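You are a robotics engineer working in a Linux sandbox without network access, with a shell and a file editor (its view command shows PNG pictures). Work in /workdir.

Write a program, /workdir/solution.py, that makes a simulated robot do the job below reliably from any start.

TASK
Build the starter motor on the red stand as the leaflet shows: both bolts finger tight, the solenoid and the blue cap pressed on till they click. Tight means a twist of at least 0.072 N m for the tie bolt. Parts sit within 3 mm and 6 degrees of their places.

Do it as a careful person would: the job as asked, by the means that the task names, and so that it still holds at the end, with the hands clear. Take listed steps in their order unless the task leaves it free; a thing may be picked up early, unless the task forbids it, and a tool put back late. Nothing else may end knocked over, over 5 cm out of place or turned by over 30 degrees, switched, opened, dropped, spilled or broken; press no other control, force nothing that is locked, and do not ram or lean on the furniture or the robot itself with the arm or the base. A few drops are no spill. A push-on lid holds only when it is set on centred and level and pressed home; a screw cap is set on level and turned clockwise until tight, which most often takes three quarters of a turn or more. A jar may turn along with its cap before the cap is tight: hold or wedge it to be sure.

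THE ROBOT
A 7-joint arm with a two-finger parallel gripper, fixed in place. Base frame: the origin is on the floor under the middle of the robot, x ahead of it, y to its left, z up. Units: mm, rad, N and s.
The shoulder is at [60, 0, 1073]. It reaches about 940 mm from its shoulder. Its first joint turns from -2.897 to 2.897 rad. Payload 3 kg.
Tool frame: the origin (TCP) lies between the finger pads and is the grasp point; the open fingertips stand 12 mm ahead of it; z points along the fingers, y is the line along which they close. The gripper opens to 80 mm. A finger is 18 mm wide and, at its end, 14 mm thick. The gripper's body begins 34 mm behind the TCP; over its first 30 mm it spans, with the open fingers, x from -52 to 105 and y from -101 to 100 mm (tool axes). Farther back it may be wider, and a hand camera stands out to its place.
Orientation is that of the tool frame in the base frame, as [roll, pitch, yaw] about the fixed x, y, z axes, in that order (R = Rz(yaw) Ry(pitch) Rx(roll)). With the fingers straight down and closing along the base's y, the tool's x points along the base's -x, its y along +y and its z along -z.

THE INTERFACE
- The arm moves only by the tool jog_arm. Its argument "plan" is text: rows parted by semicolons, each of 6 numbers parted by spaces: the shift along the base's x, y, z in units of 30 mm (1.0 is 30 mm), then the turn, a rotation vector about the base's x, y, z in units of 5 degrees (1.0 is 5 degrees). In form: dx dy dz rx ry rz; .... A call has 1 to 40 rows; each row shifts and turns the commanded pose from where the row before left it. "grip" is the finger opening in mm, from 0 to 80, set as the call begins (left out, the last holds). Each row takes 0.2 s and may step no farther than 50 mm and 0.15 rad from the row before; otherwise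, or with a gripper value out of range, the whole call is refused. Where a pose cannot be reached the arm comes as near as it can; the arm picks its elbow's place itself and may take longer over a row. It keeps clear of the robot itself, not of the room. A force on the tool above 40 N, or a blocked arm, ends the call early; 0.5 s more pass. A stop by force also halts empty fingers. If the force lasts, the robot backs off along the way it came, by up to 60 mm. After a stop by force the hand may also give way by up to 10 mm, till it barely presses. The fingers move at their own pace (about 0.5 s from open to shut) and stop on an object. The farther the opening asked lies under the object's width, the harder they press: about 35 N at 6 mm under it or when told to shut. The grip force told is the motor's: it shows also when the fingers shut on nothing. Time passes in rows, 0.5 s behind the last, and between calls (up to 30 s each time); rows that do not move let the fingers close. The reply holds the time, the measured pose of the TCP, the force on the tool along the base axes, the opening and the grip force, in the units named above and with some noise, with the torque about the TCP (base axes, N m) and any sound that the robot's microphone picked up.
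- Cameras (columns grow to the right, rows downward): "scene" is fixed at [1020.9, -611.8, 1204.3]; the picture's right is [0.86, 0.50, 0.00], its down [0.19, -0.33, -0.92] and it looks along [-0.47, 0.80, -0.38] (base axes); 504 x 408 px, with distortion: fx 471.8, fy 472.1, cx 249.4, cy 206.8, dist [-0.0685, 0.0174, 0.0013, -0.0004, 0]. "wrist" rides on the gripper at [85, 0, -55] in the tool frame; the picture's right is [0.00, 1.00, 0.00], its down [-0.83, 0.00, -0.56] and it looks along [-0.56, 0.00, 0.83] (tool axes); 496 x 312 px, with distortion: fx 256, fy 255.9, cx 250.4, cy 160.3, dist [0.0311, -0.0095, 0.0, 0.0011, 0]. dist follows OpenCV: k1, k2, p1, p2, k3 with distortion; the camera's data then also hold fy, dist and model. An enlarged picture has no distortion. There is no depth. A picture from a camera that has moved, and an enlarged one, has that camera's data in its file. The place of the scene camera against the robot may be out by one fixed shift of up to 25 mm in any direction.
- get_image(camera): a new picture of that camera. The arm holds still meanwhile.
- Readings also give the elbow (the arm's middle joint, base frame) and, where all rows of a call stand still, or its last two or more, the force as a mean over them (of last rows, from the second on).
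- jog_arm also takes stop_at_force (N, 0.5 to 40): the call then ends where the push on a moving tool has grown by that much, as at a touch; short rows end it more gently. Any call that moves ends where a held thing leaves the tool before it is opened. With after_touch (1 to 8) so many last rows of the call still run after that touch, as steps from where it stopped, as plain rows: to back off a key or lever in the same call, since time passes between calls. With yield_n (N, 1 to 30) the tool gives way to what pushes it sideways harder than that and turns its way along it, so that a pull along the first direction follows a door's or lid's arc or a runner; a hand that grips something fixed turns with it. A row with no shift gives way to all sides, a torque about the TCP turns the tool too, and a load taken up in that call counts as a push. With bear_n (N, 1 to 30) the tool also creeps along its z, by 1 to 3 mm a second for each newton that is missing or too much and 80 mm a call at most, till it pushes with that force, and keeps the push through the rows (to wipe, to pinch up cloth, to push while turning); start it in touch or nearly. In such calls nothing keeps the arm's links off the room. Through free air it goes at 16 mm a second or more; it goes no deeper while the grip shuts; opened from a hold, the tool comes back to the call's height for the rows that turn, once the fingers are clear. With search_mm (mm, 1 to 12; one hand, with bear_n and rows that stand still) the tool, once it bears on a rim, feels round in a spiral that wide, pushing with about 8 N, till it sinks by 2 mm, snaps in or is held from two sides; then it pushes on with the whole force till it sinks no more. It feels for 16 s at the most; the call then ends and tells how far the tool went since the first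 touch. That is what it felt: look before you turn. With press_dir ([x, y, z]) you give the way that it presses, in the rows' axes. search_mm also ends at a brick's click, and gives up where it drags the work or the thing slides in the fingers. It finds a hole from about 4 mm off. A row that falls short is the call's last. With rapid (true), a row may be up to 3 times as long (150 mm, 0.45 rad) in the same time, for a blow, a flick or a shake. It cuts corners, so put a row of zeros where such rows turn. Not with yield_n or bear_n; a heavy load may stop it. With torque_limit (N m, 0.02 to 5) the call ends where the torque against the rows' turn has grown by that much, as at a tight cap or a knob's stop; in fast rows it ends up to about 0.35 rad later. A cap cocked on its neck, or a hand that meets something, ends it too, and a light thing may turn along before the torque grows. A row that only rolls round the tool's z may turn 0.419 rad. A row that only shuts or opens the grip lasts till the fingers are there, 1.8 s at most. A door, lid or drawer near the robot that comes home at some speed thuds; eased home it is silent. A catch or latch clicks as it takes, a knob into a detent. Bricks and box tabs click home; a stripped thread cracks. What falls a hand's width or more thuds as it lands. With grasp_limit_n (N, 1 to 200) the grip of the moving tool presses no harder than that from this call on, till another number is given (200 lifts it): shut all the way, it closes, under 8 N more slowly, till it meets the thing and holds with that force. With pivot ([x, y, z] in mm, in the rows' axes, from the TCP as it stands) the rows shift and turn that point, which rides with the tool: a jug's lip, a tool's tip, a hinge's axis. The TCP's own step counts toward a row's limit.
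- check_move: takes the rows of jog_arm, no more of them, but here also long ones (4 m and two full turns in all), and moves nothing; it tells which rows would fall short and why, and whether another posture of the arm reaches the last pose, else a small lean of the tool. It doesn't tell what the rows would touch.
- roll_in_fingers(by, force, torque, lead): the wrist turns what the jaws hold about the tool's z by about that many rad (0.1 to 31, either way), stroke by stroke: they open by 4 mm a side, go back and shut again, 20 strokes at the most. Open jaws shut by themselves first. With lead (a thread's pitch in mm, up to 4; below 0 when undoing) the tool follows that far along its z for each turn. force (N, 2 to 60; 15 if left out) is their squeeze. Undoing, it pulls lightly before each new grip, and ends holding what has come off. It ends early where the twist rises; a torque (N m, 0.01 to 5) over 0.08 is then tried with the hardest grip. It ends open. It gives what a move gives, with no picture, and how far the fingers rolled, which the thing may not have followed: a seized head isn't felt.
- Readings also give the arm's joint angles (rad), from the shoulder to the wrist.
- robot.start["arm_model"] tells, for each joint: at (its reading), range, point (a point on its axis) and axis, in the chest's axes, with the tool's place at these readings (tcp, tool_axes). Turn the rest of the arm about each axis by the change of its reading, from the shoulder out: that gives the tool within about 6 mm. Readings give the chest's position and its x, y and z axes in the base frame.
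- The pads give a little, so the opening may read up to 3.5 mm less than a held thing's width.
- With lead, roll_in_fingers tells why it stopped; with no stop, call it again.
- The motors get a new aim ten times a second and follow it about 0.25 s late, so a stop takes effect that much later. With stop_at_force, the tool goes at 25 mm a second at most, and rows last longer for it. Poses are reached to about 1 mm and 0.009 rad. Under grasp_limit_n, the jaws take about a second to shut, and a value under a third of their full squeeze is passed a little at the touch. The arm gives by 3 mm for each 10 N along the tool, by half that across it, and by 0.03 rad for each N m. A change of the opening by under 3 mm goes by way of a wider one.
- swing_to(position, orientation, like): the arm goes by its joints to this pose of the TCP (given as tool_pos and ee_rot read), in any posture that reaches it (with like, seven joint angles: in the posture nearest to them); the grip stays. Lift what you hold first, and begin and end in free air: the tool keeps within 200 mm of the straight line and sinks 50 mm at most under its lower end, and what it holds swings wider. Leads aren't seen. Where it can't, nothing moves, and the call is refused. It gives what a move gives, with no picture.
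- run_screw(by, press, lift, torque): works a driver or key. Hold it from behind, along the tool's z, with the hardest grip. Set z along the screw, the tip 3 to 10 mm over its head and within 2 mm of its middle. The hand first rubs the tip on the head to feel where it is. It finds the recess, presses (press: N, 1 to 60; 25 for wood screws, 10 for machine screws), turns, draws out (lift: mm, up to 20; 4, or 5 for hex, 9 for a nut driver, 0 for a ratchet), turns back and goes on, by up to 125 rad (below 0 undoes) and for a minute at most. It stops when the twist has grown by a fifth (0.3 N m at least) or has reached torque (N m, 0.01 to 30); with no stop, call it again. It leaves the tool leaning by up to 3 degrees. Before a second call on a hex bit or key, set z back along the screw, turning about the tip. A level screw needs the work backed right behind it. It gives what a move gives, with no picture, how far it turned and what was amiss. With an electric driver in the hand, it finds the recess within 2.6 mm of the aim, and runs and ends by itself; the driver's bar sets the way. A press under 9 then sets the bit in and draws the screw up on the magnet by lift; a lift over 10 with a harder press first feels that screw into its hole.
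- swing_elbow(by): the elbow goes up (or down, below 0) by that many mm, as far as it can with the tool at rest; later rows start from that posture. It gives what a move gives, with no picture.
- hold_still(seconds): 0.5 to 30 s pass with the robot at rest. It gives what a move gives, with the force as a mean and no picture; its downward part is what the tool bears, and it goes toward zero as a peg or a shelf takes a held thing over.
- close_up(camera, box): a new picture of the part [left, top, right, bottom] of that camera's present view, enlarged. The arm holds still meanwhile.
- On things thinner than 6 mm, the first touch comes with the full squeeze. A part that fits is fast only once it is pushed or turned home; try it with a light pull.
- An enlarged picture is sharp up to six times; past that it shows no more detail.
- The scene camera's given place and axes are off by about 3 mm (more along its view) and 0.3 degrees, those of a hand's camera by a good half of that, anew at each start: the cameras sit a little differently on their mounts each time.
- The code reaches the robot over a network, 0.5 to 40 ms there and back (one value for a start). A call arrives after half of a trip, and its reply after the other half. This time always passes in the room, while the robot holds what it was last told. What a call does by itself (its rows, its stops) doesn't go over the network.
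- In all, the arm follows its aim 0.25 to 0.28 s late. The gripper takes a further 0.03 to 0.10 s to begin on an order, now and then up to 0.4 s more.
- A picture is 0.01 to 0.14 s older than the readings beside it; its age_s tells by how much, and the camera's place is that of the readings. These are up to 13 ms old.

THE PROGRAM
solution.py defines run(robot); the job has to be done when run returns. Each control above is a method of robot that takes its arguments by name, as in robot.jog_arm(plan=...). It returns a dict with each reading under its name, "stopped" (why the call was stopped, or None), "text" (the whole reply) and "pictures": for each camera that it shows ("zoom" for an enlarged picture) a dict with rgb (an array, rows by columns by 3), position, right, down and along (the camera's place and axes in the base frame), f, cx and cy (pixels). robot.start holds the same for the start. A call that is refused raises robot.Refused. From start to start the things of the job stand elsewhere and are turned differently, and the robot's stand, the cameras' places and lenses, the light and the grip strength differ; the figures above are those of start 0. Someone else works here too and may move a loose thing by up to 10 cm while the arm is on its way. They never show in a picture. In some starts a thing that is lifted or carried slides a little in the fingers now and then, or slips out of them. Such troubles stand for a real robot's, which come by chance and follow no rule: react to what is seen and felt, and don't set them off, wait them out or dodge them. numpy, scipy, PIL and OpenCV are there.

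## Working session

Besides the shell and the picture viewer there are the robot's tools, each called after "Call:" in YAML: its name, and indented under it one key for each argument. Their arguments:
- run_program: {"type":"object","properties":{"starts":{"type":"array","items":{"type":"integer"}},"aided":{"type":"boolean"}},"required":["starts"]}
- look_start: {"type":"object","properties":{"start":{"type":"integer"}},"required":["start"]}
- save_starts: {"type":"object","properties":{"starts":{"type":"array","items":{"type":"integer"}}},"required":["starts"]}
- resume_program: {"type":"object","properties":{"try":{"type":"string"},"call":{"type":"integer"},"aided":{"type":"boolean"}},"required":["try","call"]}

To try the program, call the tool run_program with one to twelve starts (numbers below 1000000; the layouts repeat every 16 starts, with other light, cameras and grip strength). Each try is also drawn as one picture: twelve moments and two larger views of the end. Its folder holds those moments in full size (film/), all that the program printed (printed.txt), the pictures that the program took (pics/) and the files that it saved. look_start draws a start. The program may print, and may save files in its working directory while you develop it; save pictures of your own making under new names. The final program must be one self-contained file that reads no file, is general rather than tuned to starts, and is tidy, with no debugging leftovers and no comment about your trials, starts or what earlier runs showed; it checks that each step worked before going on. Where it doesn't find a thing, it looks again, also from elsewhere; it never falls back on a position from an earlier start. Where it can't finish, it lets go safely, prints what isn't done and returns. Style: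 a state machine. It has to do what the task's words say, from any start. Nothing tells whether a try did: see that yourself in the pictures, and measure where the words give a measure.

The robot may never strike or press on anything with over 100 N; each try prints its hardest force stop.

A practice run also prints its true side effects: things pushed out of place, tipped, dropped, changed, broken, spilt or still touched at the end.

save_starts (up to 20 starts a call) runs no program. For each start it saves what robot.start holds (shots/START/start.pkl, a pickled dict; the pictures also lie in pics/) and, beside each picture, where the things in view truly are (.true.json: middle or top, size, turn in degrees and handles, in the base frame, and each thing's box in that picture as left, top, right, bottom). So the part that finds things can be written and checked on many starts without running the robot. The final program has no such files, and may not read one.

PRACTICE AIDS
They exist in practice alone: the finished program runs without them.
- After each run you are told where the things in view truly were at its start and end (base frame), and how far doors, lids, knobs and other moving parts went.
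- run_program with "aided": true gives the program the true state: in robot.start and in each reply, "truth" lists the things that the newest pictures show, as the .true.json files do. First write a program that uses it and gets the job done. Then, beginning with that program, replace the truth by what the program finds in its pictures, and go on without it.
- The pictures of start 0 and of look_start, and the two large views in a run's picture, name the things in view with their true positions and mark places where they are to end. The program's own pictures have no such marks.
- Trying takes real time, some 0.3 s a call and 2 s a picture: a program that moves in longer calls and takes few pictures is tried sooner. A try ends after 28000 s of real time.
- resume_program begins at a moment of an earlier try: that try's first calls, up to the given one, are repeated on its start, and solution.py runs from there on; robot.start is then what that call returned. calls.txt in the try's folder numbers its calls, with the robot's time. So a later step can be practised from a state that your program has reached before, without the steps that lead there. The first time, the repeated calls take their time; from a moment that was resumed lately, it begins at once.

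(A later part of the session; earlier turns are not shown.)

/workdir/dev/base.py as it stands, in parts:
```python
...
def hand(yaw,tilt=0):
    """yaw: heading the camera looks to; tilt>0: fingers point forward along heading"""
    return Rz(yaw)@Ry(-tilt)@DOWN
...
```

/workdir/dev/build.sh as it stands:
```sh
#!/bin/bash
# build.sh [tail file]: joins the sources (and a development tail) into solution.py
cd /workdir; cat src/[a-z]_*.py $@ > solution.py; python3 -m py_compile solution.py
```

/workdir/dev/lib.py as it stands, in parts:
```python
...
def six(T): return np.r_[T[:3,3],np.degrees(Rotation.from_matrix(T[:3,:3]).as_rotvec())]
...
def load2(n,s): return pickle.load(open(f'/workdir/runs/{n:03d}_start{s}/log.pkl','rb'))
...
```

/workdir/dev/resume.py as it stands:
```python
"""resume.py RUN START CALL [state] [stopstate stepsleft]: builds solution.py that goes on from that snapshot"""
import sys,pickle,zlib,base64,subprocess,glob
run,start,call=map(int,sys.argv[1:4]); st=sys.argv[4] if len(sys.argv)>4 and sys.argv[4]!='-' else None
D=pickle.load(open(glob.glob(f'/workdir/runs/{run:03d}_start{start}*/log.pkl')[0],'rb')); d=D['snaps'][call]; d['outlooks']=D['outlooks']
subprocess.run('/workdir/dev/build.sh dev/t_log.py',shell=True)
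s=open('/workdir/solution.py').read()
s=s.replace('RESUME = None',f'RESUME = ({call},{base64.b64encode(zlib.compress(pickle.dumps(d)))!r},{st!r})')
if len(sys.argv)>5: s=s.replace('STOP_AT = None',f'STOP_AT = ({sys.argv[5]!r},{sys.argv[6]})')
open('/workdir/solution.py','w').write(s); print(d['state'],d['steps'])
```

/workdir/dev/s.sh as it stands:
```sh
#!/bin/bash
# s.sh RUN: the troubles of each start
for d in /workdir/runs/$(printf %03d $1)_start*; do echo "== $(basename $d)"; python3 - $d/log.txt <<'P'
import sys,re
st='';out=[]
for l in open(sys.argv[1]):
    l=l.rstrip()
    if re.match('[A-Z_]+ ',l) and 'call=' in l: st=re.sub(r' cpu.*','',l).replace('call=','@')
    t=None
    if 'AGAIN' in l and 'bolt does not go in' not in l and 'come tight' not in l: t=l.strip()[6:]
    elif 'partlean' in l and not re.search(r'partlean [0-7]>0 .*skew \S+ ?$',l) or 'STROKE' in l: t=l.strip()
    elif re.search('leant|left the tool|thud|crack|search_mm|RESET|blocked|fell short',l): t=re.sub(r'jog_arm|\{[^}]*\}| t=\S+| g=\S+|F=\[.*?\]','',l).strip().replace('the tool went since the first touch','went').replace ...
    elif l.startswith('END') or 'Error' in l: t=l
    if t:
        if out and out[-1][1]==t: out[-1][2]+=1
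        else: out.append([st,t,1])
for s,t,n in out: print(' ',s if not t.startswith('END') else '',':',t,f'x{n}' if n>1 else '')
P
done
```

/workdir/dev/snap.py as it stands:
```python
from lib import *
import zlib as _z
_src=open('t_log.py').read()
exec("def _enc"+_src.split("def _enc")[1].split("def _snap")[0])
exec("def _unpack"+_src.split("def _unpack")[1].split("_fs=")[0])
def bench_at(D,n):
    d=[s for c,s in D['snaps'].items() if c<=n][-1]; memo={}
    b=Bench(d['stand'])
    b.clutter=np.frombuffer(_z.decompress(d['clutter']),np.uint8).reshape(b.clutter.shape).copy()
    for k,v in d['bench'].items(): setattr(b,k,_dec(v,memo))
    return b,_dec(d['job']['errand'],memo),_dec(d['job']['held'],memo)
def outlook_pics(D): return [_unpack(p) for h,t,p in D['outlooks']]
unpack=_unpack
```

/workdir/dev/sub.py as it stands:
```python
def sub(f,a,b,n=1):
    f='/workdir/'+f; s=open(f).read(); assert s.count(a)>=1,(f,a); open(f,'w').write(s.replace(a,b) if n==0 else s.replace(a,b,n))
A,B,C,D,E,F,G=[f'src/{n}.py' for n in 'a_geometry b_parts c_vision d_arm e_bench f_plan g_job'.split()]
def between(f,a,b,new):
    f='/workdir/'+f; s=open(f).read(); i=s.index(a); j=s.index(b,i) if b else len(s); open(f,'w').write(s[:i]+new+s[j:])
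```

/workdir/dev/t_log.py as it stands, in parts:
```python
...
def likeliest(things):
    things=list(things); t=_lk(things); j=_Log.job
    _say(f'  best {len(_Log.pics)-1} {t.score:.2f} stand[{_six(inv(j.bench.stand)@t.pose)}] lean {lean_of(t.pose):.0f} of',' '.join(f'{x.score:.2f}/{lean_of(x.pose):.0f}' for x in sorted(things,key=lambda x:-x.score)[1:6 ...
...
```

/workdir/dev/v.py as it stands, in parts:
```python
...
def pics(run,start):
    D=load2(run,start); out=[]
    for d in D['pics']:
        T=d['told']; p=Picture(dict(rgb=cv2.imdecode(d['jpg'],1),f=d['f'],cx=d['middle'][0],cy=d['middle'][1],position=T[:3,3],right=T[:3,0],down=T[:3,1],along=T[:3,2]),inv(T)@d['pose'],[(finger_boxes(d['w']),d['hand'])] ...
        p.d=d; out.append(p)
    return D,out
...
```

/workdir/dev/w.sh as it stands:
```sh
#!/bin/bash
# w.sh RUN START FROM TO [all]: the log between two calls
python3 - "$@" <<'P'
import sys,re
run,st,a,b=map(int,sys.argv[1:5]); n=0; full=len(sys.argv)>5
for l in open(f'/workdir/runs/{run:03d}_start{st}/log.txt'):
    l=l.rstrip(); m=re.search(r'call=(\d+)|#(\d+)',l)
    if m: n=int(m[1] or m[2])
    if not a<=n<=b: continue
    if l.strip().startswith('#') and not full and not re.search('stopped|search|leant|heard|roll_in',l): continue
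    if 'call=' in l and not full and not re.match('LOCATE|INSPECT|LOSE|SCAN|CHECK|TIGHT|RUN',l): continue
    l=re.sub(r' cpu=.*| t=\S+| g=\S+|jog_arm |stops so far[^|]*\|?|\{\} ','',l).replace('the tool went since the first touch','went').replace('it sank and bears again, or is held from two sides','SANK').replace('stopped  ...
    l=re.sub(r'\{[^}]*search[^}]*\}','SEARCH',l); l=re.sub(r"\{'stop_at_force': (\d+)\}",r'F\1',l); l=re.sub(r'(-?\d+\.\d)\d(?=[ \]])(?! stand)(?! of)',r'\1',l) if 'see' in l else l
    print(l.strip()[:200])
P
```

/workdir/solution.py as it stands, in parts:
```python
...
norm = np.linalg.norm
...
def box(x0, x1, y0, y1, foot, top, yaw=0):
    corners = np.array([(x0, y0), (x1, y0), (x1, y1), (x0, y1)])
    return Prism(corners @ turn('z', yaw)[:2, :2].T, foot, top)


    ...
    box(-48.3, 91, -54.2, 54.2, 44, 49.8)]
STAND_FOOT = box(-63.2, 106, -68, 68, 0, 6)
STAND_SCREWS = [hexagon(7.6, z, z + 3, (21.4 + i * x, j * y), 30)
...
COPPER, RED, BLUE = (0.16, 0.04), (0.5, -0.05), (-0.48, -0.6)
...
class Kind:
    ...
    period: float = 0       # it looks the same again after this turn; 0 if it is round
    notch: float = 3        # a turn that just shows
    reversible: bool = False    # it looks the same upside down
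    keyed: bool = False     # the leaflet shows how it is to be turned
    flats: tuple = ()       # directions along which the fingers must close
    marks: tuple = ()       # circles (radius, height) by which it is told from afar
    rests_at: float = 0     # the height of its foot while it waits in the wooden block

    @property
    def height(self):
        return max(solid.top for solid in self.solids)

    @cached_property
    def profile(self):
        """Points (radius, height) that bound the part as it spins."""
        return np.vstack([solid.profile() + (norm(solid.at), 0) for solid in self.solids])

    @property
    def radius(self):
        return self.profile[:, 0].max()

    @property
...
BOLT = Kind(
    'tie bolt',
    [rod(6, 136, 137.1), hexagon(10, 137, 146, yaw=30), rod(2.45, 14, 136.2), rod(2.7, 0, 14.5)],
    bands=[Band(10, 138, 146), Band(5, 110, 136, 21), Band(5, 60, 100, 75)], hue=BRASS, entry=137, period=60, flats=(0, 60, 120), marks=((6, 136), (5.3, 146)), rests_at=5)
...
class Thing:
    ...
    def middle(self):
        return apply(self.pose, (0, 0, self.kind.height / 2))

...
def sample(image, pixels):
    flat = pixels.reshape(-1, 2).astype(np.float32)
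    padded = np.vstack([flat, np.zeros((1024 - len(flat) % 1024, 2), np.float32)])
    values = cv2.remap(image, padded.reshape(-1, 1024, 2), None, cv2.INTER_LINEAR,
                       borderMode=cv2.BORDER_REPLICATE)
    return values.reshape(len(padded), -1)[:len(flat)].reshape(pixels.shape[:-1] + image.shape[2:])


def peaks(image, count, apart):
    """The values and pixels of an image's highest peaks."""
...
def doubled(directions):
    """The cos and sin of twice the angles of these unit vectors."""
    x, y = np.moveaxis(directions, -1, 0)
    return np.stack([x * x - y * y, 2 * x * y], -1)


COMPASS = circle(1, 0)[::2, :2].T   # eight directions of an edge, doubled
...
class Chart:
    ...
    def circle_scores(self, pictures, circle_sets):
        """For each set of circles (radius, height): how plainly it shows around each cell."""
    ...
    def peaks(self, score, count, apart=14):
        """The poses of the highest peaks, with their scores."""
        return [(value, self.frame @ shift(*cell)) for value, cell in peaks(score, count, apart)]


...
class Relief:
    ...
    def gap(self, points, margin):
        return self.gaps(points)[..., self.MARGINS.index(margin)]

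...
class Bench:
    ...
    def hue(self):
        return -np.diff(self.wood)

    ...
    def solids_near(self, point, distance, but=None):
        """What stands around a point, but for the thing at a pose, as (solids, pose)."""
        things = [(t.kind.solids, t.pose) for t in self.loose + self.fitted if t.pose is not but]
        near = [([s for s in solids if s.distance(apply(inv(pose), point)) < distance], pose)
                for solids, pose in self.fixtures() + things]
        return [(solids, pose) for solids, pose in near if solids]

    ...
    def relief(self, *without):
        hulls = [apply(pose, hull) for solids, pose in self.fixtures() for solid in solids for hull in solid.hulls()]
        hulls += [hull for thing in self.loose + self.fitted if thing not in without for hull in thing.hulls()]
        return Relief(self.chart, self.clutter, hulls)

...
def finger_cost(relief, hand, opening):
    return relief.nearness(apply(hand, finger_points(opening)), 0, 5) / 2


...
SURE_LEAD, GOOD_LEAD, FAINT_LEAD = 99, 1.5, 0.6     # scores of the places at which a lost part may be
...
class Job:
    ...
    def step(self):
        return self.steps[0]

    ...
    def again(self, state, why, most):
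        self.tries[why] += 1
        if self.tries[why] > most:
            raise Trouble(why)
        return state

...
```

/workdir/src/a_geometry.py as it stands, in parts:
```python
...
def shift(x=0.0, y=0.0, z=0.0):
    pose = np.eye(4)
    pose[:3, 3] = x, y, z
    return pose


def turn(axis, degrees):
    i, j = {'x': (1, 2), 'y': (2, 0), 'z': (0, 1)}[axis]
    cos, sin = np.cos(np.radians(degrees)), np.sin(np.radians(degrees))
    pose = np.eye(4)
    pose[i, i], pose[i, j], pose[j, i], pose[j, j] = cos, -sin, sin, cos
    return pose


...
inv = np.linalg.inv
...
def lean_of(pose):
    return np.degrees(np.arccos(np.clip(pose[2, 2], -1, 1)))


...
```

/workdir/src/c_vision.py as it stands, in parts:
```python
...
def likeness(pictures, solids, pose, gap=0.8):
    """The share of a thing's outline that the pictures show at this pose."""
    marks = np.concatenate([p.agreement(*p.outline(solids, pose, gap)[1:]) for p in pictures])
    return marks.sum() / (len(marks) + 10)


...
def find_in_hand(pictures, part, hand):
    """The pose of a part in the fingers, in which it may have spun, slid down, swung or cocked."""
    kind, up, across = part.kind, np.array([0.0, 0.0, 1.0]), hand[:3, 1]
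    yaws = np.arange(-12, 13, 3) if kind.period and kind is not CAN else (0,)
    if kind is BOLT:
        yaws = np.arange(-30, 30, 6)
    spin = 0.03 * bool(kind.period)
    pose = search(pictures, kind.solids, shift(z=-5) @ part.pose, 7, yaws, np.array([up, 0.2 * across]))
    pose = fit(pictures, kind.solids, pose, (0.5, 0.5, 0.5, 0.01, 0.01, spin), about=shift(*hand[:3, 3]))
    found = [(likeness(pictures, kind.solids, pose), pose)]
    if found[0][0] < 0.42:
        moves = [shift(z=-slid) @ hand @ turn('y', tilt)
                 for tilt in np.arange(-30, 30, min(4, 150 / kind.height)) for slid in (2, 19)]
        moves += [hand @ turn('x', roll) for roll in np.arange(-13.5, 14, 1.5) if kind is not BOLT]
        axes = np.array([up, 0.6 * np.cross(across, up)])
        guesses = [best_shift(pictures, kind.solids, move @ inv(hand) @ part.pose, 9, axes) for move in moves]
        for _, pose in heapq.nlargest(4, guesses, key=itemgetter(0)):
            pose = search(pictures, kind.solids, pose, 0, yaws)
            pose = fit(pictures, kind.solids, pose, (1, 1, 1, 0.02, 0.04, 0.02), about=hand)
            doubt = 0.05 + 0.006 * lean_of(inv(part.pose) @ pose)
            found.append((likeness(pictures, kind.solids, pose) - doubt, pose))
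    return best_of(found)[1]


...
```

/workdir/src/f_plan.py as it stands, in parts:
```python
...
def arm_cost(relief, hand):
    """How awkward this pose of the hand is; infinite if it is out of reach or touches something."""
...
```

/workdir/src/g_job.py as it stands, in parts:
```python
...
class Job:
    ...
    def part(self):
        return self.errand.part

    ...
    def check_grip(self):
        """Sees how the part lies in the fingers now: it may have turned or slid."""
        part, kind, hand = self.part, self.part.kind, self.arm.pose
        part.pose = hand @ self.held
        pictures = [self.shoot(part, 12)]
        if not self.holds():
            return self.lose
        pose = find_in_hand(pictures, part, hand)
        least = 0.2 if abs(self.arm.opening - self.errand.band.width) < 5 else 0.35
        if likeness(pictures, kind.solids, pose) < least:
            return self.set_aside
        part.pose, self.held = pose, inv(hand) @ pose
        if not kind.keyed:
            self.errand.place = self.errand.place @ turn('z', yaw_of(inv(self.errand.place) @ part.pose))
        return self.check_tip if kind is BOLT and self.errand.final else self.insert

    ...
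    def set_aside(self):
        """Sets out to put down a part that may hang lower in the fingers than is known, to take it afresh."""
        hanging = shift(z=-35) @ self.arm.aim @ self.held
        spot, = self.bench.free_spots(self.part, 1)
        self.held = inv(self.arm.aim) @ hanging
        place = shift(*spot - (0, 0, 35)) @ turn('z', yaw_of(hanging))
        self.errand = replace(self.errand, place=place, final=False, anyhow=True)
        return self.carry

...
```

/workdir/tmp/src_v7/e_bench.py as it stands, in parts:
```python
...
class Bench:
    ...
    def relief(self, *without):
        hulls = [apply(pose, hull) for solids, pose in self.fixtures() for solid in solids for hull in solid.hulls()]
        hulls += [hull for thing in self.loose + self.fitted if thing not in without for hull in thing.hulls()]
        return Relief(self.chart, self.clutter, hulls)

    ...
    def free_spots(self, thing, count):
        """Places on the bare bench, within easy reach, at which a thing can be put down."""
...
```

```bash
cd /workdir/dev; python3 - <<'E'
from sub import *
between(G,"        hanging = shift(z=-35)","        self.errand = replace(self.errand, place=place, final=False, anyhow=True)",'''        hand, lower, relief = self.arm.aim, shift(z=-35), self.bench.relief(self.part)
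        self.held = inv(hand) @ lower @ hand @ self.held
        place = min((lower @ shift(*spot) @ turn('z', yaw) for spot in self.bench.free_spots(self.part, 3)
                     for yaw in range(0, 360, 30)), key=lambda pose: arm_cost(relief, pose @ inv(self.held)))
''')
sub(G,"            return self.set_aside\n","            return self.set_aside if self.errand.final else self.insert\n")
E
./build.sh dev/t_log.py; cat v.py | head -30; cat > /tmp/q.py <<'E'
from v import *
from snap import *
D=load2(33,103)
for i in (14,15):
    p=D['pics'][i]; c=[c for c in D['snaps'] if c<p['n']][-1]; b,e,h=bench_at(D,c)
    P=mk(p) if 'mk' in globals() else None
    print([k for k in globals() if k[0]!='_' and k[0].islower()][-30:] if P is None else '')
E
python3 - </tmp/q.py; grep -n -B3 -A1 'CHECK_GRIP solenoid can' ../runs/033_start97/log.txt | head -8 | cut -c1-200; grep -n -E 'yoke|HARNESS' ../runs/033_start98/log.txt | head -20 | cut -c1-150
```

```text
"""v.py RUN START pic numbers... [-r raw] : pictures with fitted outlines"""
from lib import *
def pics(run,start):
    D=load2(run,start); out=[]
    for d in D['pics']:
        T=d['told']; p=Picture(dict(rgb=cv2.imdecode(d['jpg'],1),f=d['f'],cx=d['middle'][0],cy=d['middle'][1],position=T[:3,3],right=T[:3,0],down=T[:3,1],along=T[:3,2]),inv(T)@d['pose'],[(finger_boxes(d['w']),d['hand'])] if d['hand'] is not None else [])
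        p.d=d; out.append(p)
    return D,out
KN={k.name:k for k in (*KINDS,BOLT_HEAD)}
def sol(n): return KN[n].solids if n in KN else STAND
if __name__=='__main__':
    a=sys.argv[1:]; raw='-r' in a; big='-b' in a; a=[int(x) for x in a if x not in('-r','-b')]
    D,P=pics(a[0],a[1]); sel=a[2:]
    ims=[overlay(P[i],[] if raw else [(sol(n),T) for n,T in P[i].d['fits'][-1:]],2 if big else 1,gap=1.2) for i in sel]
    mont(ims,min(len(ims),2 if big else 3 if len(ims)<10 else 4),labels=[f"{i} {P[i].d['state']}" for i in sel])
['plan_grab', 'plan_stroke', 'plan_moving', 'plan_step', 'walled_in', 'plan_view', 'at_height', 'lowest_heights', 'high_route', 'low_route', 'polar', 'outlooks_over', 'run', 'overlay', 'six', 'refine_shape', 'section_map', 'load2', 'mosaic', 'pics', 'sol', 'bench_at', 'outlook_pics', 'unpack', 'i', 'p', 'c', 'b', 'e', 'h']
['plan_grab', 'plan_stroke', 'plan_moving', 'plan_step', 'walled_in', 'plan_view', 'at_height', 'lowest_heights', 'high_route', 'low_route', 'polar', 'outlooks_over', 'run', 'overlay', 'six', 'refine_shape', 'section_map', 'load2', 'mosaic', 'pics', 'sol', 'bench_at', 'outlook_pics', 'unpack', 'i', 'p', 'c', 'b', 'e', 'h']
764-    #629 jog_arm 26 {} t=1729.1 p=[679.5, 28.3, 920.7] F=[-0.2, -0.2, -4.0] w=6.1 g=35.8 
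765-    #630 swing_elbow 1 {'by': 200} t=1730.2 p=[679.0, 28.6, 920.9] F=[0.2, -0.8, -5.6] w=6.1 g=36.4 out of reach, approached as far as the arm can: row 1
766-    #631 jog_arm 4 {} t=1731.5 p=[680.0, 27.8, 918.5] F=[-0.9, 0.1, -4.3] w=6.1 g=35.9 
767:CHECK_GRIP solenoid can call=631 cpu=310 real=2240
768-  see [120] 0.07 stand[55.98 -1.07 121.20 -0.10 0.13 -0.15] grip[3.61 1.45 4.04 -0.04 -0.31 0.00]
--
779-    #638 jog_arm 4 {'bear_n': 10, 'search_mm': 3, 'press_dir': [0, 0, -1]} t=1762.7 p=[681.5, 25.1, 874.2] F=[0.3, 0.5, 3.8] w=6.1 g=35.4 the tool went since the first touch: [0.6, -2.4, 0.1]
780-    #639 jog_arm 14 {} t=1766.0 p=[681.4, 24.4, 922.5] F=[0.4, -0.6, -4.1] w=6.1 g=36.0 
311:  AGAIN HARNESS drops bearing disc at row 25/30 stand [-14. -60. 133.]
441:CHOOSE field yoke call=401 cpu=232 real=1361
442:LOCATE field yoke call=401 cpu=234 real=1363
445:APPROACH field yoke call=403 cpu=236 real=1374
446:  field yoke cost 14.0 tilt 0 lean 0>0 partlean 0>0 w60 z76 open 74.0 skew 0,0 
450:TAKE field yoke call=406 cpu=237 real=1378
455:  AGAIN HARNESS drops field yoke at row 19/23 stand [  3.  36. 223.]
459:LOSE field yoke call=413 cpu=238 real=1392
464:SCAN field yoke call=415 cpu=238 real=1395
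466:EXAMINE field yoke call=425 cpu=239 real=1409
475:CHOOSE field yoke call=434 cpu=275 real=1504
476:LOCATE field yoke call=434 cpu=281 real=1522
479:APPROACH field yoke call=436 cpu=283 real=1540
480:  field yoke cost 53.1 tilt 60 lean 32>60 partlean 90>0 w60 z73 open 74.0 skew 0,0 
484:TAKE field yoke call=439 cpu=284 real=1545
491:CARRY field yoke call=445 cpu=284 real=1552
494:CHECK_GRIP field yoke call=447 cpu=285 real=1563
500:INSERT field yoke call=448 cpu=287 real=1570
503:RELEASE field yoke call=450 cpu=287 real=1581
506:INSPECT field yoke call=452 cpu=287 real=1583
```

```bash
cd /workdir/dev; cat > /tmp/q.py <<'E'
from v import *
from snap import *
for run,s,I in ((33,103,(14,15)),(31,84,(14,15)),(33,98,(14,))):
  D,P=pics(run,s)
  for i in I:
    p=P[i]; c=[c for c in D['snaps'] if c<p.d['n']][-1]; b,e,h=bench_at(D,c); hand=p.d['hand']
    e.part.pose=hand@h
    q=find_in_hand([p],e.part,hand); print(s,i,round(likeness([p],e.part.kind.solids,q),2),six(inv(hand)@q@e.grip))
E
python3 - </tmp/q.py; python3 resume.py 33 97 631
```

```text
103 14 0.66 [-0.32 -0.07  1.44  5.81 -0.02 -0.11]
103 15 0.6 [-0.08  0.53  1.09  5.97  1.64  0.16]
84 14 0.19 [ -0.35   1.43  11.16  -0.01   0.05 -11.92]
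84 15 0.18 [-0.34  2.   14.75 -0.06  0.08 -2.76]
98 14 0.64 [ -2.23   0.15  12.51  -0.78 -21.25   0.  ]
check_grip 2
```

Call:
resume_program:
  try: "033_start97"
  call: 631

```text
start 97: the program ran to its end; ended at 2021 s after 107 calls; force stops 0; side effects: none; picture: runs/034_start97/film.png
truly, at the start (base frame, mm): pinion drive middle [506.0, 253.0, 770.0], turned 87.0 degrees; planet carrier middle [625.0, 257.0, 772.0], turned 17.0 degrees; planet gear middle [590.0, 323.0, 746.0], turned -98.0 degrees; planet gear middle [521.0, 71.0, 746.0], turned 21.0 degrees; planet gear middle [508.0, 187.0, 746.0], turned -126.0 degrees; ring gear middle [815.0, -189.0, 762.0], turned -11.0 degrees; bearing disc middle [777.0, -50.0, 746.0], turned 155.0 degrees; rewound armature middle [744.0, 370.0, 822.0], turned -90.0 degrees; field yoke middle [674.0, -83.0, 774.0], turned -163.0 degrees; brush ring middle [502.0, -115.0, 748.0], turned 74.0 degrees; rear bracket middle [794.0, 160.0, 754.0], turned -131.0 degrees; solenoid core middle [581.0, -35.0, 768.0], turned -176.0 degrees; return spring middle [679.0, 278.0, 802.0], turned -103.0 degrees; tie bolt middle [746.0, 314.0, 818.0], turned -90.0 degrees; tie bolt middle [746.0, 266.0, 818.0], turned -90.0 degrees; solenoid can middle [543.0, -314.0, 781.0], turned 89.0 degrees
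truly, at the end (base frame, mm): ring gear middle [680.0, 85.0, 834.0], turned 33.0 degrees; field yoke middle [680.0, 85.0, 886.0], turned 137.0 degrees; rear bracket middle [680.0, 84.0, 934.0], turned -90.0 degrees; tie bolt middle [643.0, 85.0, 875.0], turned -100.0 degrees; tie bolt middle [717.0, 85.0, 875.0], turned -125.0 degrees; solenoid can middle [680.0, 29.0, 853.0], turned 90.0 degrees; dust cap middle [680.0, 85.0, 946.0], turned -109.0 degrees; leaflet middle [968.0, 62.0, 873.0], turned -90.0 degrees
The starter motor is built.
```

```bash
cd /workdir/dev; ./w.sh 34 97 631 680 | cut -c1-170 | head -30; python3 resume.py 33 98 434 recheck
```

```text
CHECK_GRIP solenoid can call=633
see [0] 0.03 stand[56.1 -0.5 117.9 -0.0 0.0 -0.1] grip[5.7 0.8 6.6 0.0 -0.2 -0.0]
see [0] 0.11 stand[79.8 0.1 122.8 -0.1 -20.8 -0.0] grip[8.1 0.0 1.6 -0.0 20.6 0.0]
see [0] 0.12 stand[81.4 0.2 124.5 -0.1 -22.7 -0.0] grip[7.4 -0.0 0.9 -0.0 22.5 0.0]
see [0] 0.15 stand[78.5 0.3 127.1 -0.0 -19.2 -0.0] grip[5.2 -0.0 -1.9 0.0 19.0 -0.0]
see [0] 0.15 stand[76.8 0.2 126.6 -0.1 -17.3 -0.1] grip[5.2 0.0 -1.9 -0.0 17.1 0.0]
see [0] 0.03 stand[56.1 -0.5 117.9 -0.0 0.0 -0.1] grip[5.7 0.8 6.6 0.0 -0.2 -0.0]
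#639 27 F8 p=[678.6, -101.8, 803.3] F=[0.1, 0.7, -3.4] w=5.8 row 18: TOUCH
INSPECT return spring call=643
see [1, 2] 0.67 stand[56.5 0.0 98.6 0.0 -0.0 137.3]
LOCATE solenoid can call=646
see [3] 0.04 stand[182.3 2.9 0.0 -0.0 0.0 99.0]
LOSE solenoid can call=648
best 3 99.00 stand[186.00 0.00 0.00 0.00 -0.00 -29.99] lean 0 of 1.50/0
AGAIN the part was lost
best 3 99.00 stand[186.00 0.00 0.00 0.00 -0.00 -29.99] lean 0 of 1.50/0
best 5 0.55 stand[241.68 -29.25 21.08 83.91 73.80 -132.18] lean 88 of 0.39/97 0.29/92 0.18/89 0.00/0
best 7 0.53 stand[241.90 -28.97 19.79 -85.22 -70.28 49.05] lean 88 of 0.25/90 0.22/92 0.15/90 0.00/0
LOCATE solenoid can call=656
see [8] 0.69 stand[241.5 -29.3 21.6 -89.2 -70.4 52.2]
solenoid can cost 22.6 tilt 75 lean 18>75 partlean 90>0 w44 z49 open 58.0 skew 0,0
see [9] 0.65 stand[241.6 -29.3 21.7 -89.6 -70.5 52.7]
CHECK_GRIP solenoid can call=667
see [10] 0.48 stand[56.0 -0.4 125.8 0.2 0.0 -0.1] grip[1.8 0.6 2.8 0.1 -0.1 -0.0]
see [10] 0.48 stand[56.0 -0.4 125.8 0.2 0.0 -0.1] grip[1.8 0.6 2.8 0.1 -0.1 -0.0]
#673 25 F8 p=[678.2, 26.7, 881.9] F=[0.0, -0.7, -4.6] w=43.8 row 20: TOUCH
INSPECT solenoid can call=677
see [11, 12] 0.72 stand[55.4 0.0 72.0 0.0 0.2 -3.0]
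locate 9
```

Call:
resume_program:
  try: "033_start98"
  call: 434

```text
start 98: the program ran to its end; ended at 2902 s after 580 calls; force stops 0; side effects: none; picture: runs/035_start98/film.png
truly, at the start (base frame, mm): pinion drive middle [318.0, 823.0, 770.0], turned 123.0 degrees; planet carrier middle [321.0, 536.0, 772.0], turned -86.0 degrees; planet gear middle [183.0, 550.0, 746.0], turned -83.0 degrees; planet gear middle [421.0, 622.0, 746.0], turned 137.0 degrees; ring gear middle [745.0, 205.0, 762.0], turned -45.0 degrees; bearing disc middle [559.0, 244.0, 746.0], turned -137.0 degrees; rewound armature middle [300.0, 752.0, 822.0], turned -45.0 degrees; field yoke middle [501.0, 653.0, 774.0], turned 109.0 degrees; brush ring middle [722.0, 481.0, 748.0], turned -54.0 degrees; rear bracket middle [594.0, 328.0, 754.0], turned -133.0 degrees; solenoid core middle [562.0, 558.0, 768.0], turned -165.0 degrees; return spring middle [339.0, 654.0, 802.0], turned -41.0 degrees; tie bolt middle [340.0, 714.0, 818.0], turned -45.0 degrees; tie bolt middle [374.0, 680.0, 818.0], turned -45.0 degrees; solenoid can middle [686.0, 270.0, 781.0], turned -129.0 degrees; dust cap middle [641.0, 493.0, 747.0], turned 20.0 degrees
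truly, at the end (base frame, mm): ring gear middle [456.0, 506.0, 834.0], turned 1.0 degrees; field yoke middle [455.0, 506.0, 886.0], turned -144.0 degrees; rear bracket middle [456.0, 506.0, 934.0], turned -44.0 degrees; tie bolt middle [430.0, 479.0, 875.0], turned -157.0 degrees; tie bolt middle [482.0, 532.0, 875.0], turned -44.0 degrees; solenoid can middle [496.0, 466.0, 853.0], turned -45.0 degrees; dust cap middle [456.0, 505.0, 946.0], turned -39.0 degrees; leaflet middle [752.0, 738.0, 873.0], turned -45.0 degrees
truly, parts that move: tool box lid turns from 0 (shut) to 105 (open) degrees: -0 at the start, -0 to -0 on the way, -0 at the end
The starter motor is built.
```

```bash
cd /workdir/dev; ./s.sh 35 | cut -c1-700; grep -E '^(RECHECK|LOSE|TICK_OFF|  AGAIN|  [a-z ]+ cost)' ../runs/035_start98/log.txt | cut -c1-130 | head -50
```

```text
== 035_start98
  LOSE armature @440 : the part was lost x2
  APPROACH bearing disc @506 : bearing disc cost 63.2 tilt 150 lean 31>75 partlean 179>75 w46.6 z-8 open 60.6 skew 0,0 PARK 
  LOSE bearing disc @521 : the part was lost 
  APPROACH armature @550 : armature cost 19.8 tilt 75 lean 18>75 partlean 90>0 w42 z50 open 56.0 skew 0,0 
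  APPROACH field yoke @573 : field yoke cost 52.0 tilt 60 lean 32>60 partlean 90>0 w60 z73 open 74.0 skew 0,0 
  LOSE field yoke @599 : the part was lost 
  APPROACH field yoke @609 : field yoke cost 21.9 tilt 75 lean 18>75 partlean 90>0 w60 z66 open 74.0 skew 0,0 
  CARRY brush ring @638 : #639  28  p=[518.1, 448.5, 979.8]  w=0.0 heard: thud | stopped in row 25: the held thing left the tool; RESET 
  LOSE brush ring @639 : the part was lost 
  TAKE tie bolt @765 : #771  12  p=[342.7, 713.6, 929.2]  w=0.2 stopped in row 8: the held thing left the tool; RESET 
  LOSE tie bolt @771 : the part was lost x2
  APPROACH solenoid core @896 : solenoid core cost 77.1 tilt 90 lean 15>15 partlean 91>91 w45 z22 open 71 skew 0,0 PARK 
  LOSE solenoid core @911 : the part was lost 
  APPROACH solenoid core @922 : solenoid core cost 35.6 tilt 65 lean 28>65 partlean 91>0 w22 z39 open 36.0 skew 0,0 
   : END left=0 call=1014 cpu=324 real=1288 
RECHECK field yoke call=436 cpu=1 real=1
LOSE armature call=440 cpu=1 real=5
  AGAIN the part was lost
RECHECK armature call=464 cpu=31 real=65
LOSE bearing disc call=468 cpu=32 real=72
  AGAIN the part was lost
RECHECK bearing disc call=500 cpu=61 real=141
TICK_OFF ring gear call=504 cpu=62 real=147
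  bearing disc cost 63.2 tilt 150 lean 31>75 partlean 179>75 w46.6 z-8 open 60.6 skew 0,0 PARK
LOSE bearing disc call=521 cpu=77 real=182
  AGAIN the part was lost
  bearing disc cost 9.9 tilt 0 lean 0>0 partlean 0>0 w22 z20 open 36.0 skew 0,0 
TICK_OFF bearing disc call=548 cpu=91 real=231
  armature cost 19.8 tilt 75 lean 18>75 partlean 90>0 w42 z50 open 56.0 skew 0,0 
TICK_OFF armature call=570 cpu=106 real=278
  field yoke cost 52.0 tilt 60 lean 32>60 partlean 90>0 w60 z73 open 74.0 skew 0,0 
RECHECK field yoke call=592 cpu=119 real=341
TICK_OFF armature call=597 cpu=119 real=346
LOSE field yoke call=599 cpu=121 real=350
  AGAIN the part was lost
  field yoke cost 21.9 tilt 75 lean 18>75 partlean 90>0 w60 z66 open 74.0 skew 0,0 
TICK_OFF field yoke call=628 cpu=166 real=451
  brush ring cost 14.4 tilt 20 lean 20>20 partlean 0>0 w47 z24 open 61.0 skew 0,0 
LOSE brush ring call=639 cpu=169 real=470
  AGAIN the part was lost
  brush ring cost 19.2 tilt 30 lean 30>30 partlean 0>0 w47 z24 open 53.0 skew 0,0 
TICK_OFF brush ring call=686 cpu=195 real=567
  rear bracket cost 4.0 tilt 0 lean 0>0 partlean 0>0 w22 z31 open 36.0 skew 0,0 
TICK_OFF rear bracket call=710 cpu=200 real=614
  tie bolt cost 3.8 tilt 0 lean 1>0 partlean 1>0 w10 z150 open 24.0 skew 0,0 
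  AGAIN the bolt does not go in
TICK_OFF tie bolt call=761 cpu=209 real=738
  tie bolt cost 3.7 tilt 0 lean 1>0 partlean 1>0 w10 z150 open 24.0 skew 0,0 
LOSE tie bolt call=771 cpu=210 real=746
  AGAIN the part was lost
  tie bolt cost 5.0 tilt 0 lean 5>0 partlean 5>0 w10 z150 open 24.0 skew 0,0 
  AGAIN the bolt does not go in
TICK_OFF tie bolt call=880 cpu=228 real=1015
LOSE solenoid core call=884 cpu=231 real=1022
  AGAIN the part was lost
  solenoid core cost 77.1 tilt 90 lean 15>15 partlean 91>91 w45 z22 open 71 skew 0,0 PARK
LOSE solenoid core call=911 cpu=268 real=1101
  AGAIN the part was lost
  solenoid core cost 35.6 tilt 65 lean 28>65 partlean 91>0 w22 z39 open 36.0 skew 0,0 
TICK_OFF solenoid core call=940 cpu=305 real=1180
  return spring cost 16.7 tilt 35 lean 35>35 partlean 0>0 w12 z24 open 26.0 skew 0,0 
TICK_OFF return spring call=959 cpu=312 real=1213
  solenoid can cost 12.6 tilt 35 lean 35>35 partlean 0>0 w44 z52 open 58.0 skew 0,0 
TICK_OFF solenoid can call=986 cpu=319 real=1250
  blue cap cost 11.5 tilt 20 lean 20>20 partlean 0>0 w27 z16 open 41.0 skew 0,0 
```

```bash
cd /workdir/dev; ./w.sh 35 98 573 600 a | cut -c1-170 | head -50
```

```text
#573 swing_elbow 1 {'by': 200} p=[570.8, 585.2, 919.2] F=[-0.2, 0.0, -0.1] w=79.8 out of reach, approached as far as the arm can: row 1
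see [39] 0.69 stand[52.1 145.0 30.0 -90.4 29.9 105.2]
APPROACH field yoke call=573
field yoke cost 52.0 tilt 60 lean 32>60 partlean 90>0 w60 z73 open 74.0 skew 0,0
#574 11 {'grip': 74.0} p=[532.5, 609.1, 889.6] F=[0.5, 0.8, -0.9] w=73.4
#575 14 {'grip': 74.0, 'stop_at_force': 8} p=[532.5, 607.4, 838.8] F=[-0.5, 0.5, -0.1] w=73.4
see [40] 0.84 stand[52.1 145.1 30.2 -90.6 29.9 105.0]
TAKE field yoke call=576
#577 4 t=1475.2 p=[533.3, 607.7, 827.6] F=[0.4, -0.4, -0.4] w=73.4
#578 4 t=1477.3 p=[532.3, 607.4, 828.8] F=[-0.6, 0.0, 0.5] w=73.4
#579 21 F5 p=[531.9, 607.8, 774.3] F=[0.2, 0.9, -1.0] w=73.4
#580 2 {'grip': 0.0} p=[531.8, 607.8, 774.3] F=[-1.0, -0.1, 0.4] w=59.4
CARRY field yoke call=580
#581 33 t=1491.5 p=[459.4, 502.2, 1041.9] F=[0.3, -1.5, -4.4] w=59.0
#582 swing_elbow 1 {'by': 200} p=[459.1, 502.3, 1041.8] F=[0.2, -0.7, -5.3] w=59.0 out of reach, approached as far as the arm can: row 1
#583 8 t=1494.7 p=[460.0, 502.1, 994.8] F=[-0.5, 0.7, -3.4] w=59.0
CHECK_GRIP field yoke call=583
see [41] 0.13 stand[0.7 -1.4 176.5 0.0 0.0 119.9] grip[5.1 1.4 2.4 -0.0 -0.0 0.0]
see [41] 0.34 stand[-36.6 -6.5 201.1 28.6 -9.8 117.4] grip[-6.1 -0.0 -1.9 -0.0 -30.2 0.0]
see [41] 0.27 stand[-35.3 -6.4 197.7 24.1 -8.4 118.1] grip[-7.8 0.0 1.3 -0.0 -25.5 -0.0]
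see [41] 0.31 stand[-31.6 -5.7 199.6 26.4 -9.2 117.7] grip[-4.8 0.0 -4.3 -0.0 -27.9 -0.0]
see [41] 0.21 stand[-30.4 -5.3 196.6 22.1 -7.8 118.3] grip[-6.6 -0.1 -1.0 0.0 -23.4 -0.0]
see [41] 0.13 stand[0.7 -1.4 176.5 0.0 0.0 119.9] grip[5.1 1.4 2.4 -0.0 -0.0 0.0]
SET_ASIDE field yoke call=584
CARRY field yoke call=584
#585 40 t=1507.1 p=[355.1, 399.1, 860.6] F=[1.1, 0.4, -4.5] w=59.0
#586 2 t=1508.0 p=[348.2, 396.3, 858.9] F=[0.7, -0.3, -4.3] w=59.0
#587 4 t=1509.4 p=[349.1, 395.9, 856.9] F=[0.2, 0.4, -3.9] w=59.0
INSERT field yoke call=587
#588 4 t=1510.7 p=[348.5, 395.6, 852.5] F=[0.4, 0.4, -4.3] w=59.0
#589 4 t=1512.0 p=[349.1, 396.5, 852.0] F=[0.3, 0.4, -4.7] w=59.0
#590 28 F8 p=[349.4, 395.7, 812.4] F=[-0.3, -0.1, -2.8] w=59.0 row 28: TOUCH
RELEASE field yoke call=590
#591 2 {'grip': 76.0} p=[349.4, 395.6, 812.4] F=[-0.4, -0.1, 0.3] w=75.8
#592 8 t=1521.4 p=[348.9, 396.4, 836.4] F=[0.4, 0.0, 0.3] w=75.8
RECHECK field yoke call=592
#593 11 t=1524.2 p=[349.1, 395.4, 980.9] F=[0.6, 0.0, 0.3] w=75.8
#594 19 {'grip': 80.0} p=[467.5, 521.8, 1008.6] F=[0.6, -0.7, 0.5] w=79.9
INSPECT armature call=594
#596 15 {'grip': 80.0} p=[451.1, 526.0, 1007.7] F=[-0.2, -0.3, 0.5] w=79.9
see [42, 43] 0.61 stand[-0.6 0.9 97.9 -0.1 -0.4 135.0]
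TICK_OFF armature call=597
CHOOSE field yoke call=597
LOCATE field yoke call=597
#598 17 {'grip': 80.0} p=[354.1, 417.2, 897.2] F=[0.6, -0.4, 0.3] w=79.9
see [44] 0.16 stand[-0.0 -150.5 0.0 -0.0 -0.0 45.1]
LOSE field yoke call=599
best 44 99.00 stand[0.00 -148.00 0.00 -0.00 -0.00 45.18] lean 0 of 1.50/0
AGAIN the part was lost
EXAMINE field yoke call=599
```

```bash
cd /workdir/dev; python3 - <<'E'
from sub import *
sub(C,"np.arange(-30, 30, min(4, 150 / kind.height))","np.arange(-48, 48, min(4, 150 / kind.height))")
sub(C,"doubt = 0.05 + 0.006 * lean_of(inv(part.pose) @ pose)","doubt = 0.05 + 0.006 * min(lean_of(inv(part.pose) @ pose), 30)")
E
./build.sh dev/t_log.py; cat > /tmp/q.py <<'E'
from v import *
from snap import *
import time
for run,s,I in ((35,98,(41,)),(31,84,(14,15)),(33,98,(14,)),(33,97,(120,121))):
  D,P=pics(run,s)
  for i in I:
    p=P[i]; c=[c for c in D['snaps'] if c<p.d['n']][-1]; b,e,h=bench_at(D,c); hand=p.d['hand']
    e.part.pose=hand@h; t0=time.time()
    q=find_in_hand([p],e.part,hand); print(s,i,round(likeness([p],e.part.kind.solids,q),2),six(inv(hand)@q@e.grip),round(time.time()-t0))
E
python3 - </tmp/q.py
```

```text
98 41 0.53 [  3.67   0.03   3.7   -0.11 -48.56   0.08] 2
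84 14 0.19 [ -0.35   1.43  11.16  -0.01   0.05 -11.92] 2
84 15 0.41 [ -4.51   1.34  11.55   2.88 -36.41  -8.64] 2
98 14 0.64 [ -2.22   0.15  12.51  -0.75 -21.17   0.  ] 2
97 120 0.07 [ 3.61  1.45  4.04 -0.04 -0.31  0.  ] 2
97 121 0.11 [ 3.25  1.01  3.62 -0.03 -0.32  0.  ] 2
```

```bash
cd /workdir/dev; python3 - <<'E'
from sub import *
sub(C,"np.arange(-48, 48,","np.arange(-60, 60,")
E
./build.sh; cd ..; awk 'length>120{print FILENAME":"FNR": "$0}' src/*.py; python3 -m pyflakes solution.py 2>&1 | head; python3 -m pycodestyle --max-line-length=120 solution.py 2>&1 | head
```

```text
src/b_parts.py:139:     bands=[Band(24, 77.5, 92), Band(42, 38, 66)], hue=COPPER, entry=25, marks=((20.9, 66), (12, 92), (3.7, 108)), rests_at=27)
src/b_parts.py:149:     bands=[Band(47, 6.5, 16), Band(51.7, -3, 8)], hue=COPPER, entry=16, period=90, keyed=True, flats=(45, 135), marks=((25.9, 2), (12.5, 3)))
src/b_parts.py:152:     [Lathe((4.25, 13), (26.5, 13), (26.5, 0), (30, 0), (30, 16.3), (28.5, 18), (11, 18), (11, 27.8), (10, 29), (4.25, 29)),
src/b_parts.py:155:     bands=[Band(22, 19.3, 28), Band(60, 1, 16)], hue=STEEL, entry=28, period=180, keyed=True, flats=tuple(np.arange(0, 180, 22.5)), marks=((30, 16), (10.7, 28), (4.3, 29)))
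src/b_parts.py:159:     bands=[Band(10, 138, 146), Band(5, 110, 136, 21), Band(5, 60, 100, 75)], hue=BRASS, entry=137, period=60, flats=(0, 60, 120), marks=((6, 136), (5.3, 146)), rests_at=5)
src/b_parts.py:176:     bands=[Band(44, 37, 56), Band(44, 0, 26)], hue=STEEL, entry=48, period=180, keyed=True, flats=tuple(range(0, 180, 18)), marks=((20.8, 67), (21.9, 56), (21.9, 0)))
src/c_vision.py:276:             yield sample(windows[(doubled(normals) @ COMPASS).argmax(1), rows, columns].sum(0), cells - first) / (len(rows) + 1)
src/e_bench.py:101:         if any(other.kind is thing.kind and norm(other.middle - thing.middle) < 8 for other in self.loose + self.fitted):
src/e_bench.py:132:         return [pose[:3, 3] for _, pose in self.chart.peaks(np.minimum(room, 80) * allowed / (1 + way / 1500), count, 70)]
src/f_plan.py:121:             known[key] = arm_cost(relief, hand) + finger_cost(relief, hand, band.width + 6) + final * (band.drop / 7) ** 2
src/f_plan.py:254:             spots = [spot - (0, 0, with_part.gap(spot, 0) - 2) for spot in spots if (spot - part.middle) @ direction > -1]
src/f_plan.py:287:         others = [thing for thing in bench.loose if thing.kind not in (BOLT, step.kind) and thing.top > parts[0].middle[2]
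src/g_job.py:248:             scores = chart.circle_scores([picture], [((31, 72), (26, 75), (19.4, 75)), ((23, 72), (15, 75), (11.4, 76))])
src/g_job.py:261:         for aside, slant, distance in ((0, 15, 300), (-80, 25, 200), (0, 50, 280), (0, 60, 170), (0, 10, 150), (80, 25, 200), (165, 15, 200)):
src/g_job.py:306:         return self.again(self.examine if likeliest(self.leads).score == SURE_LEAD else self.scan, 'the part was lost', 12)
python3.13: No module named pyflakes
python3.13: No module named pycodestyle
```

```bash
cd /workdir/dev; python3 - <<'E'
from sub import *
sub(B,"hue=COPPER, entry=25, marks=","hue=COPPER, entry=25,\n    marks=")
sub(B,"keyed=True, flats=(45, 135), marks","keyed=True,\n    flats=(45, 135), marks")
sub(B,"(28.5, 18), (11, 18), (11, 27.8)","(28.5, 18), (11, 18),\n           (11, 27.8)")
sub(B,"keyed=True, flats=tuple(np.arange(0, 180, 22.5))","keyed=True,\n    flats=tuple(np.arange(0, 180, 22.5))")
sub(B,"period=60, flats=(0, 60, 120)","period=60,\n    flats=(0, 60, 120)")
sub(B,"keyed=True, flats=tuple(range(0, 180, 18))","keyed=True,\n    flats=tuple(range(0, 180, 18))")
sub(C,"            yield sample(windows[(doubled(normals) @ COMPASS).argmax(1), rows, columns].sum(0), cells - first) / (len(rows) + 1)\n",
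"            total = windows[(doubled(normals) @ COMPASS).argmax(1), rows, columns].sum(0)\n            yield sample(total, cells - first) / (len(rows) + 1)\n")
sub(E,"        if any(other.kind is thing.kind and norm(other.middle - thing.middle) < 8 for other in self.loose + self.fitted):",
"        if any(other.kind is thing.kind and norm(other.middle - thing.middle) < 8 for other in self.things):")
sub(E,"    @property\n    def hue(self):","    @property\n    def things(self):\n        return self.loose + self.fitted\n\n    @property\n    def hue(self):")
sub(E,"for t in self.loose + self.fitted if","for t in self.things if")
sub(E,"for thing in self.loose + self.fitted ","for thing in self.things ",0)
sub(E,"        return [pose[:3, 3] for _, pose in self.chart.peaks(np.minimum(room, 80) * allowed / (1 + way / 1500), count, 70)]",
"        merit = np.minimum(room, 80) * allowed / (1 + way / 1500)\n        return [pose[:3, 3] for _, pose in self.chart.peaks(merit, count, 70)]")
sub(F,"""            known[key] = arm_cost(relief, hand) + finger_cost(relief, hand, band.width + 6) + final * (band.drop / 7) ** 2
        return known[key]
""","""            known[key] = arm_cost(relief, hand) + finger_cost(relief, hand, band.width + 6)
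        return known[key] + final * (band.drop / 7) ** 2
""")
sub(F,"with_part.gap(spot, 0) - 2) for spot in spots if","with_part.gap(spot, 0) - 2)\n                     for spot in spots if")
sub(F,"""        others = [thing for thing in bench.loose if thing.kind not in (BOLT, step.kind) and thing.top > parts[0].middle[2]
""","""        others = [thing for thing in bench.loose
                  if thing.kind not in (BOLT, step.kind) and thing.top > parts[0].middle[2]
""")
sub(G,"            scores = chart.circle_scores([picture], [((31, 72), (26, 75), (19.4, 75)), ((23, 72), (15, 75), (11.4, 76))])\n",
"            scores = chart.circle_scores([picture], STAND_MARKS)\n")
sub(B,"STAND_FOOT = box(","STAND_MARKS = [((31, 72), (26, 75), (19.4, 75)), ((23, 72), (15, 75), (11.4, 76))]     # circles on the two seats\nSTAND_FOOT = box(")
sub(G,"(0, 60, 170), (0, 10, 150), (80, 25, 200)","(0, 60, 170),\n                                       (0, 10, 150), (80, 25, 200)")
sub(G,"        return self.again(self.examine if likeliest(self.leads).score == SURE_LEAD else self.scan, 'the part was lost', 12)",
"        sure = likeliest(self.leads).score == SURE_LEAD\n        return self.again(self.examine if sure else self.scan, 'the part was lost', 12)")
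E
./build.sh; cd ..; awk 'length>120{print FILENAME":"FNR": "$0}' solution.py; grep -n -B3 '^# ------' solution.py | cut -c1-60 | head -40; cat > dev/lint.py <<'E'
import ast,re,collections
s=open('/workdir/solution.py').read(); t=ast.parse(s)
names=collections.Counter(re.findall(r'[A-Za-z_]\w*',s))
for n in ast.walk(t):
    if isinstance(n,(ast.FunctionDef,ast.ClassDef)) and names[n.name]<2: print('unused def',n.name)
    if isinstance(n,(ast.Import,ast.ImportFrom)):
        for a in n.names:
            if names[a.asname or a.name]<2: print('unused import',a.name)
    if isinstance(n,ast.Name) and isinstance(n.ctx,ast.Store) and names[n.id]<2: print('unused name',n.id)
    if isinstance(n,ast.FunctionDef):
        st={x.id for x in ast.walk(n) if isinstance(x,ast.Name) and isinstance(x.ctx,ast.Store)}|{a.arg for a in n.args.args}
        ld={x.id for x in ast.walk(n) if isinstance(x,ast.Name) and isinstance(x.ctx,ast.Load)}
        if st-ld-{'_','self'}: print('unused local',n.name,st-ld-{'_','self'})
print('triple blanks',s.count('\n\n\n\n'))
E
python3 dev/lint.py; dev/build.sh dev/t_log.py
```

```text
22-from scipy.spatial.transform import Rotation
23-
24-
25:# -------------------------------------------------------
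--
264-    return edges[:, :3], edges[:, 3:]
265-
266-
267:# ------------------------------------------------------
--
513-    Step(CAN, (SOLENOID_X, 0, 72), 'press'), Step(CAP, (
514-
515-
516:# ------------------------------------------------------
--
999-            if 2000 < areas[i] < 35000 and 300 < norm((p
1000-
1001-
1002:# -----------------------------------------------------
--
1217-    return shift(*(eye - apply(hand, CAMERA_PLACE))) @ 
1218-
1219-
1220:# -----------------------------------------------------
--
1483-            self.clutter[foot:, ndimage.maximum_filter(
1484-
1485-
1486:# -----------------------------------------------------
--
1863-    return [row for leg in ((start, route[0]), route) f
1864-
1865-
1866:# -----------------------------------------------------
unused local edges {'eye'}
triple blanks 0
```

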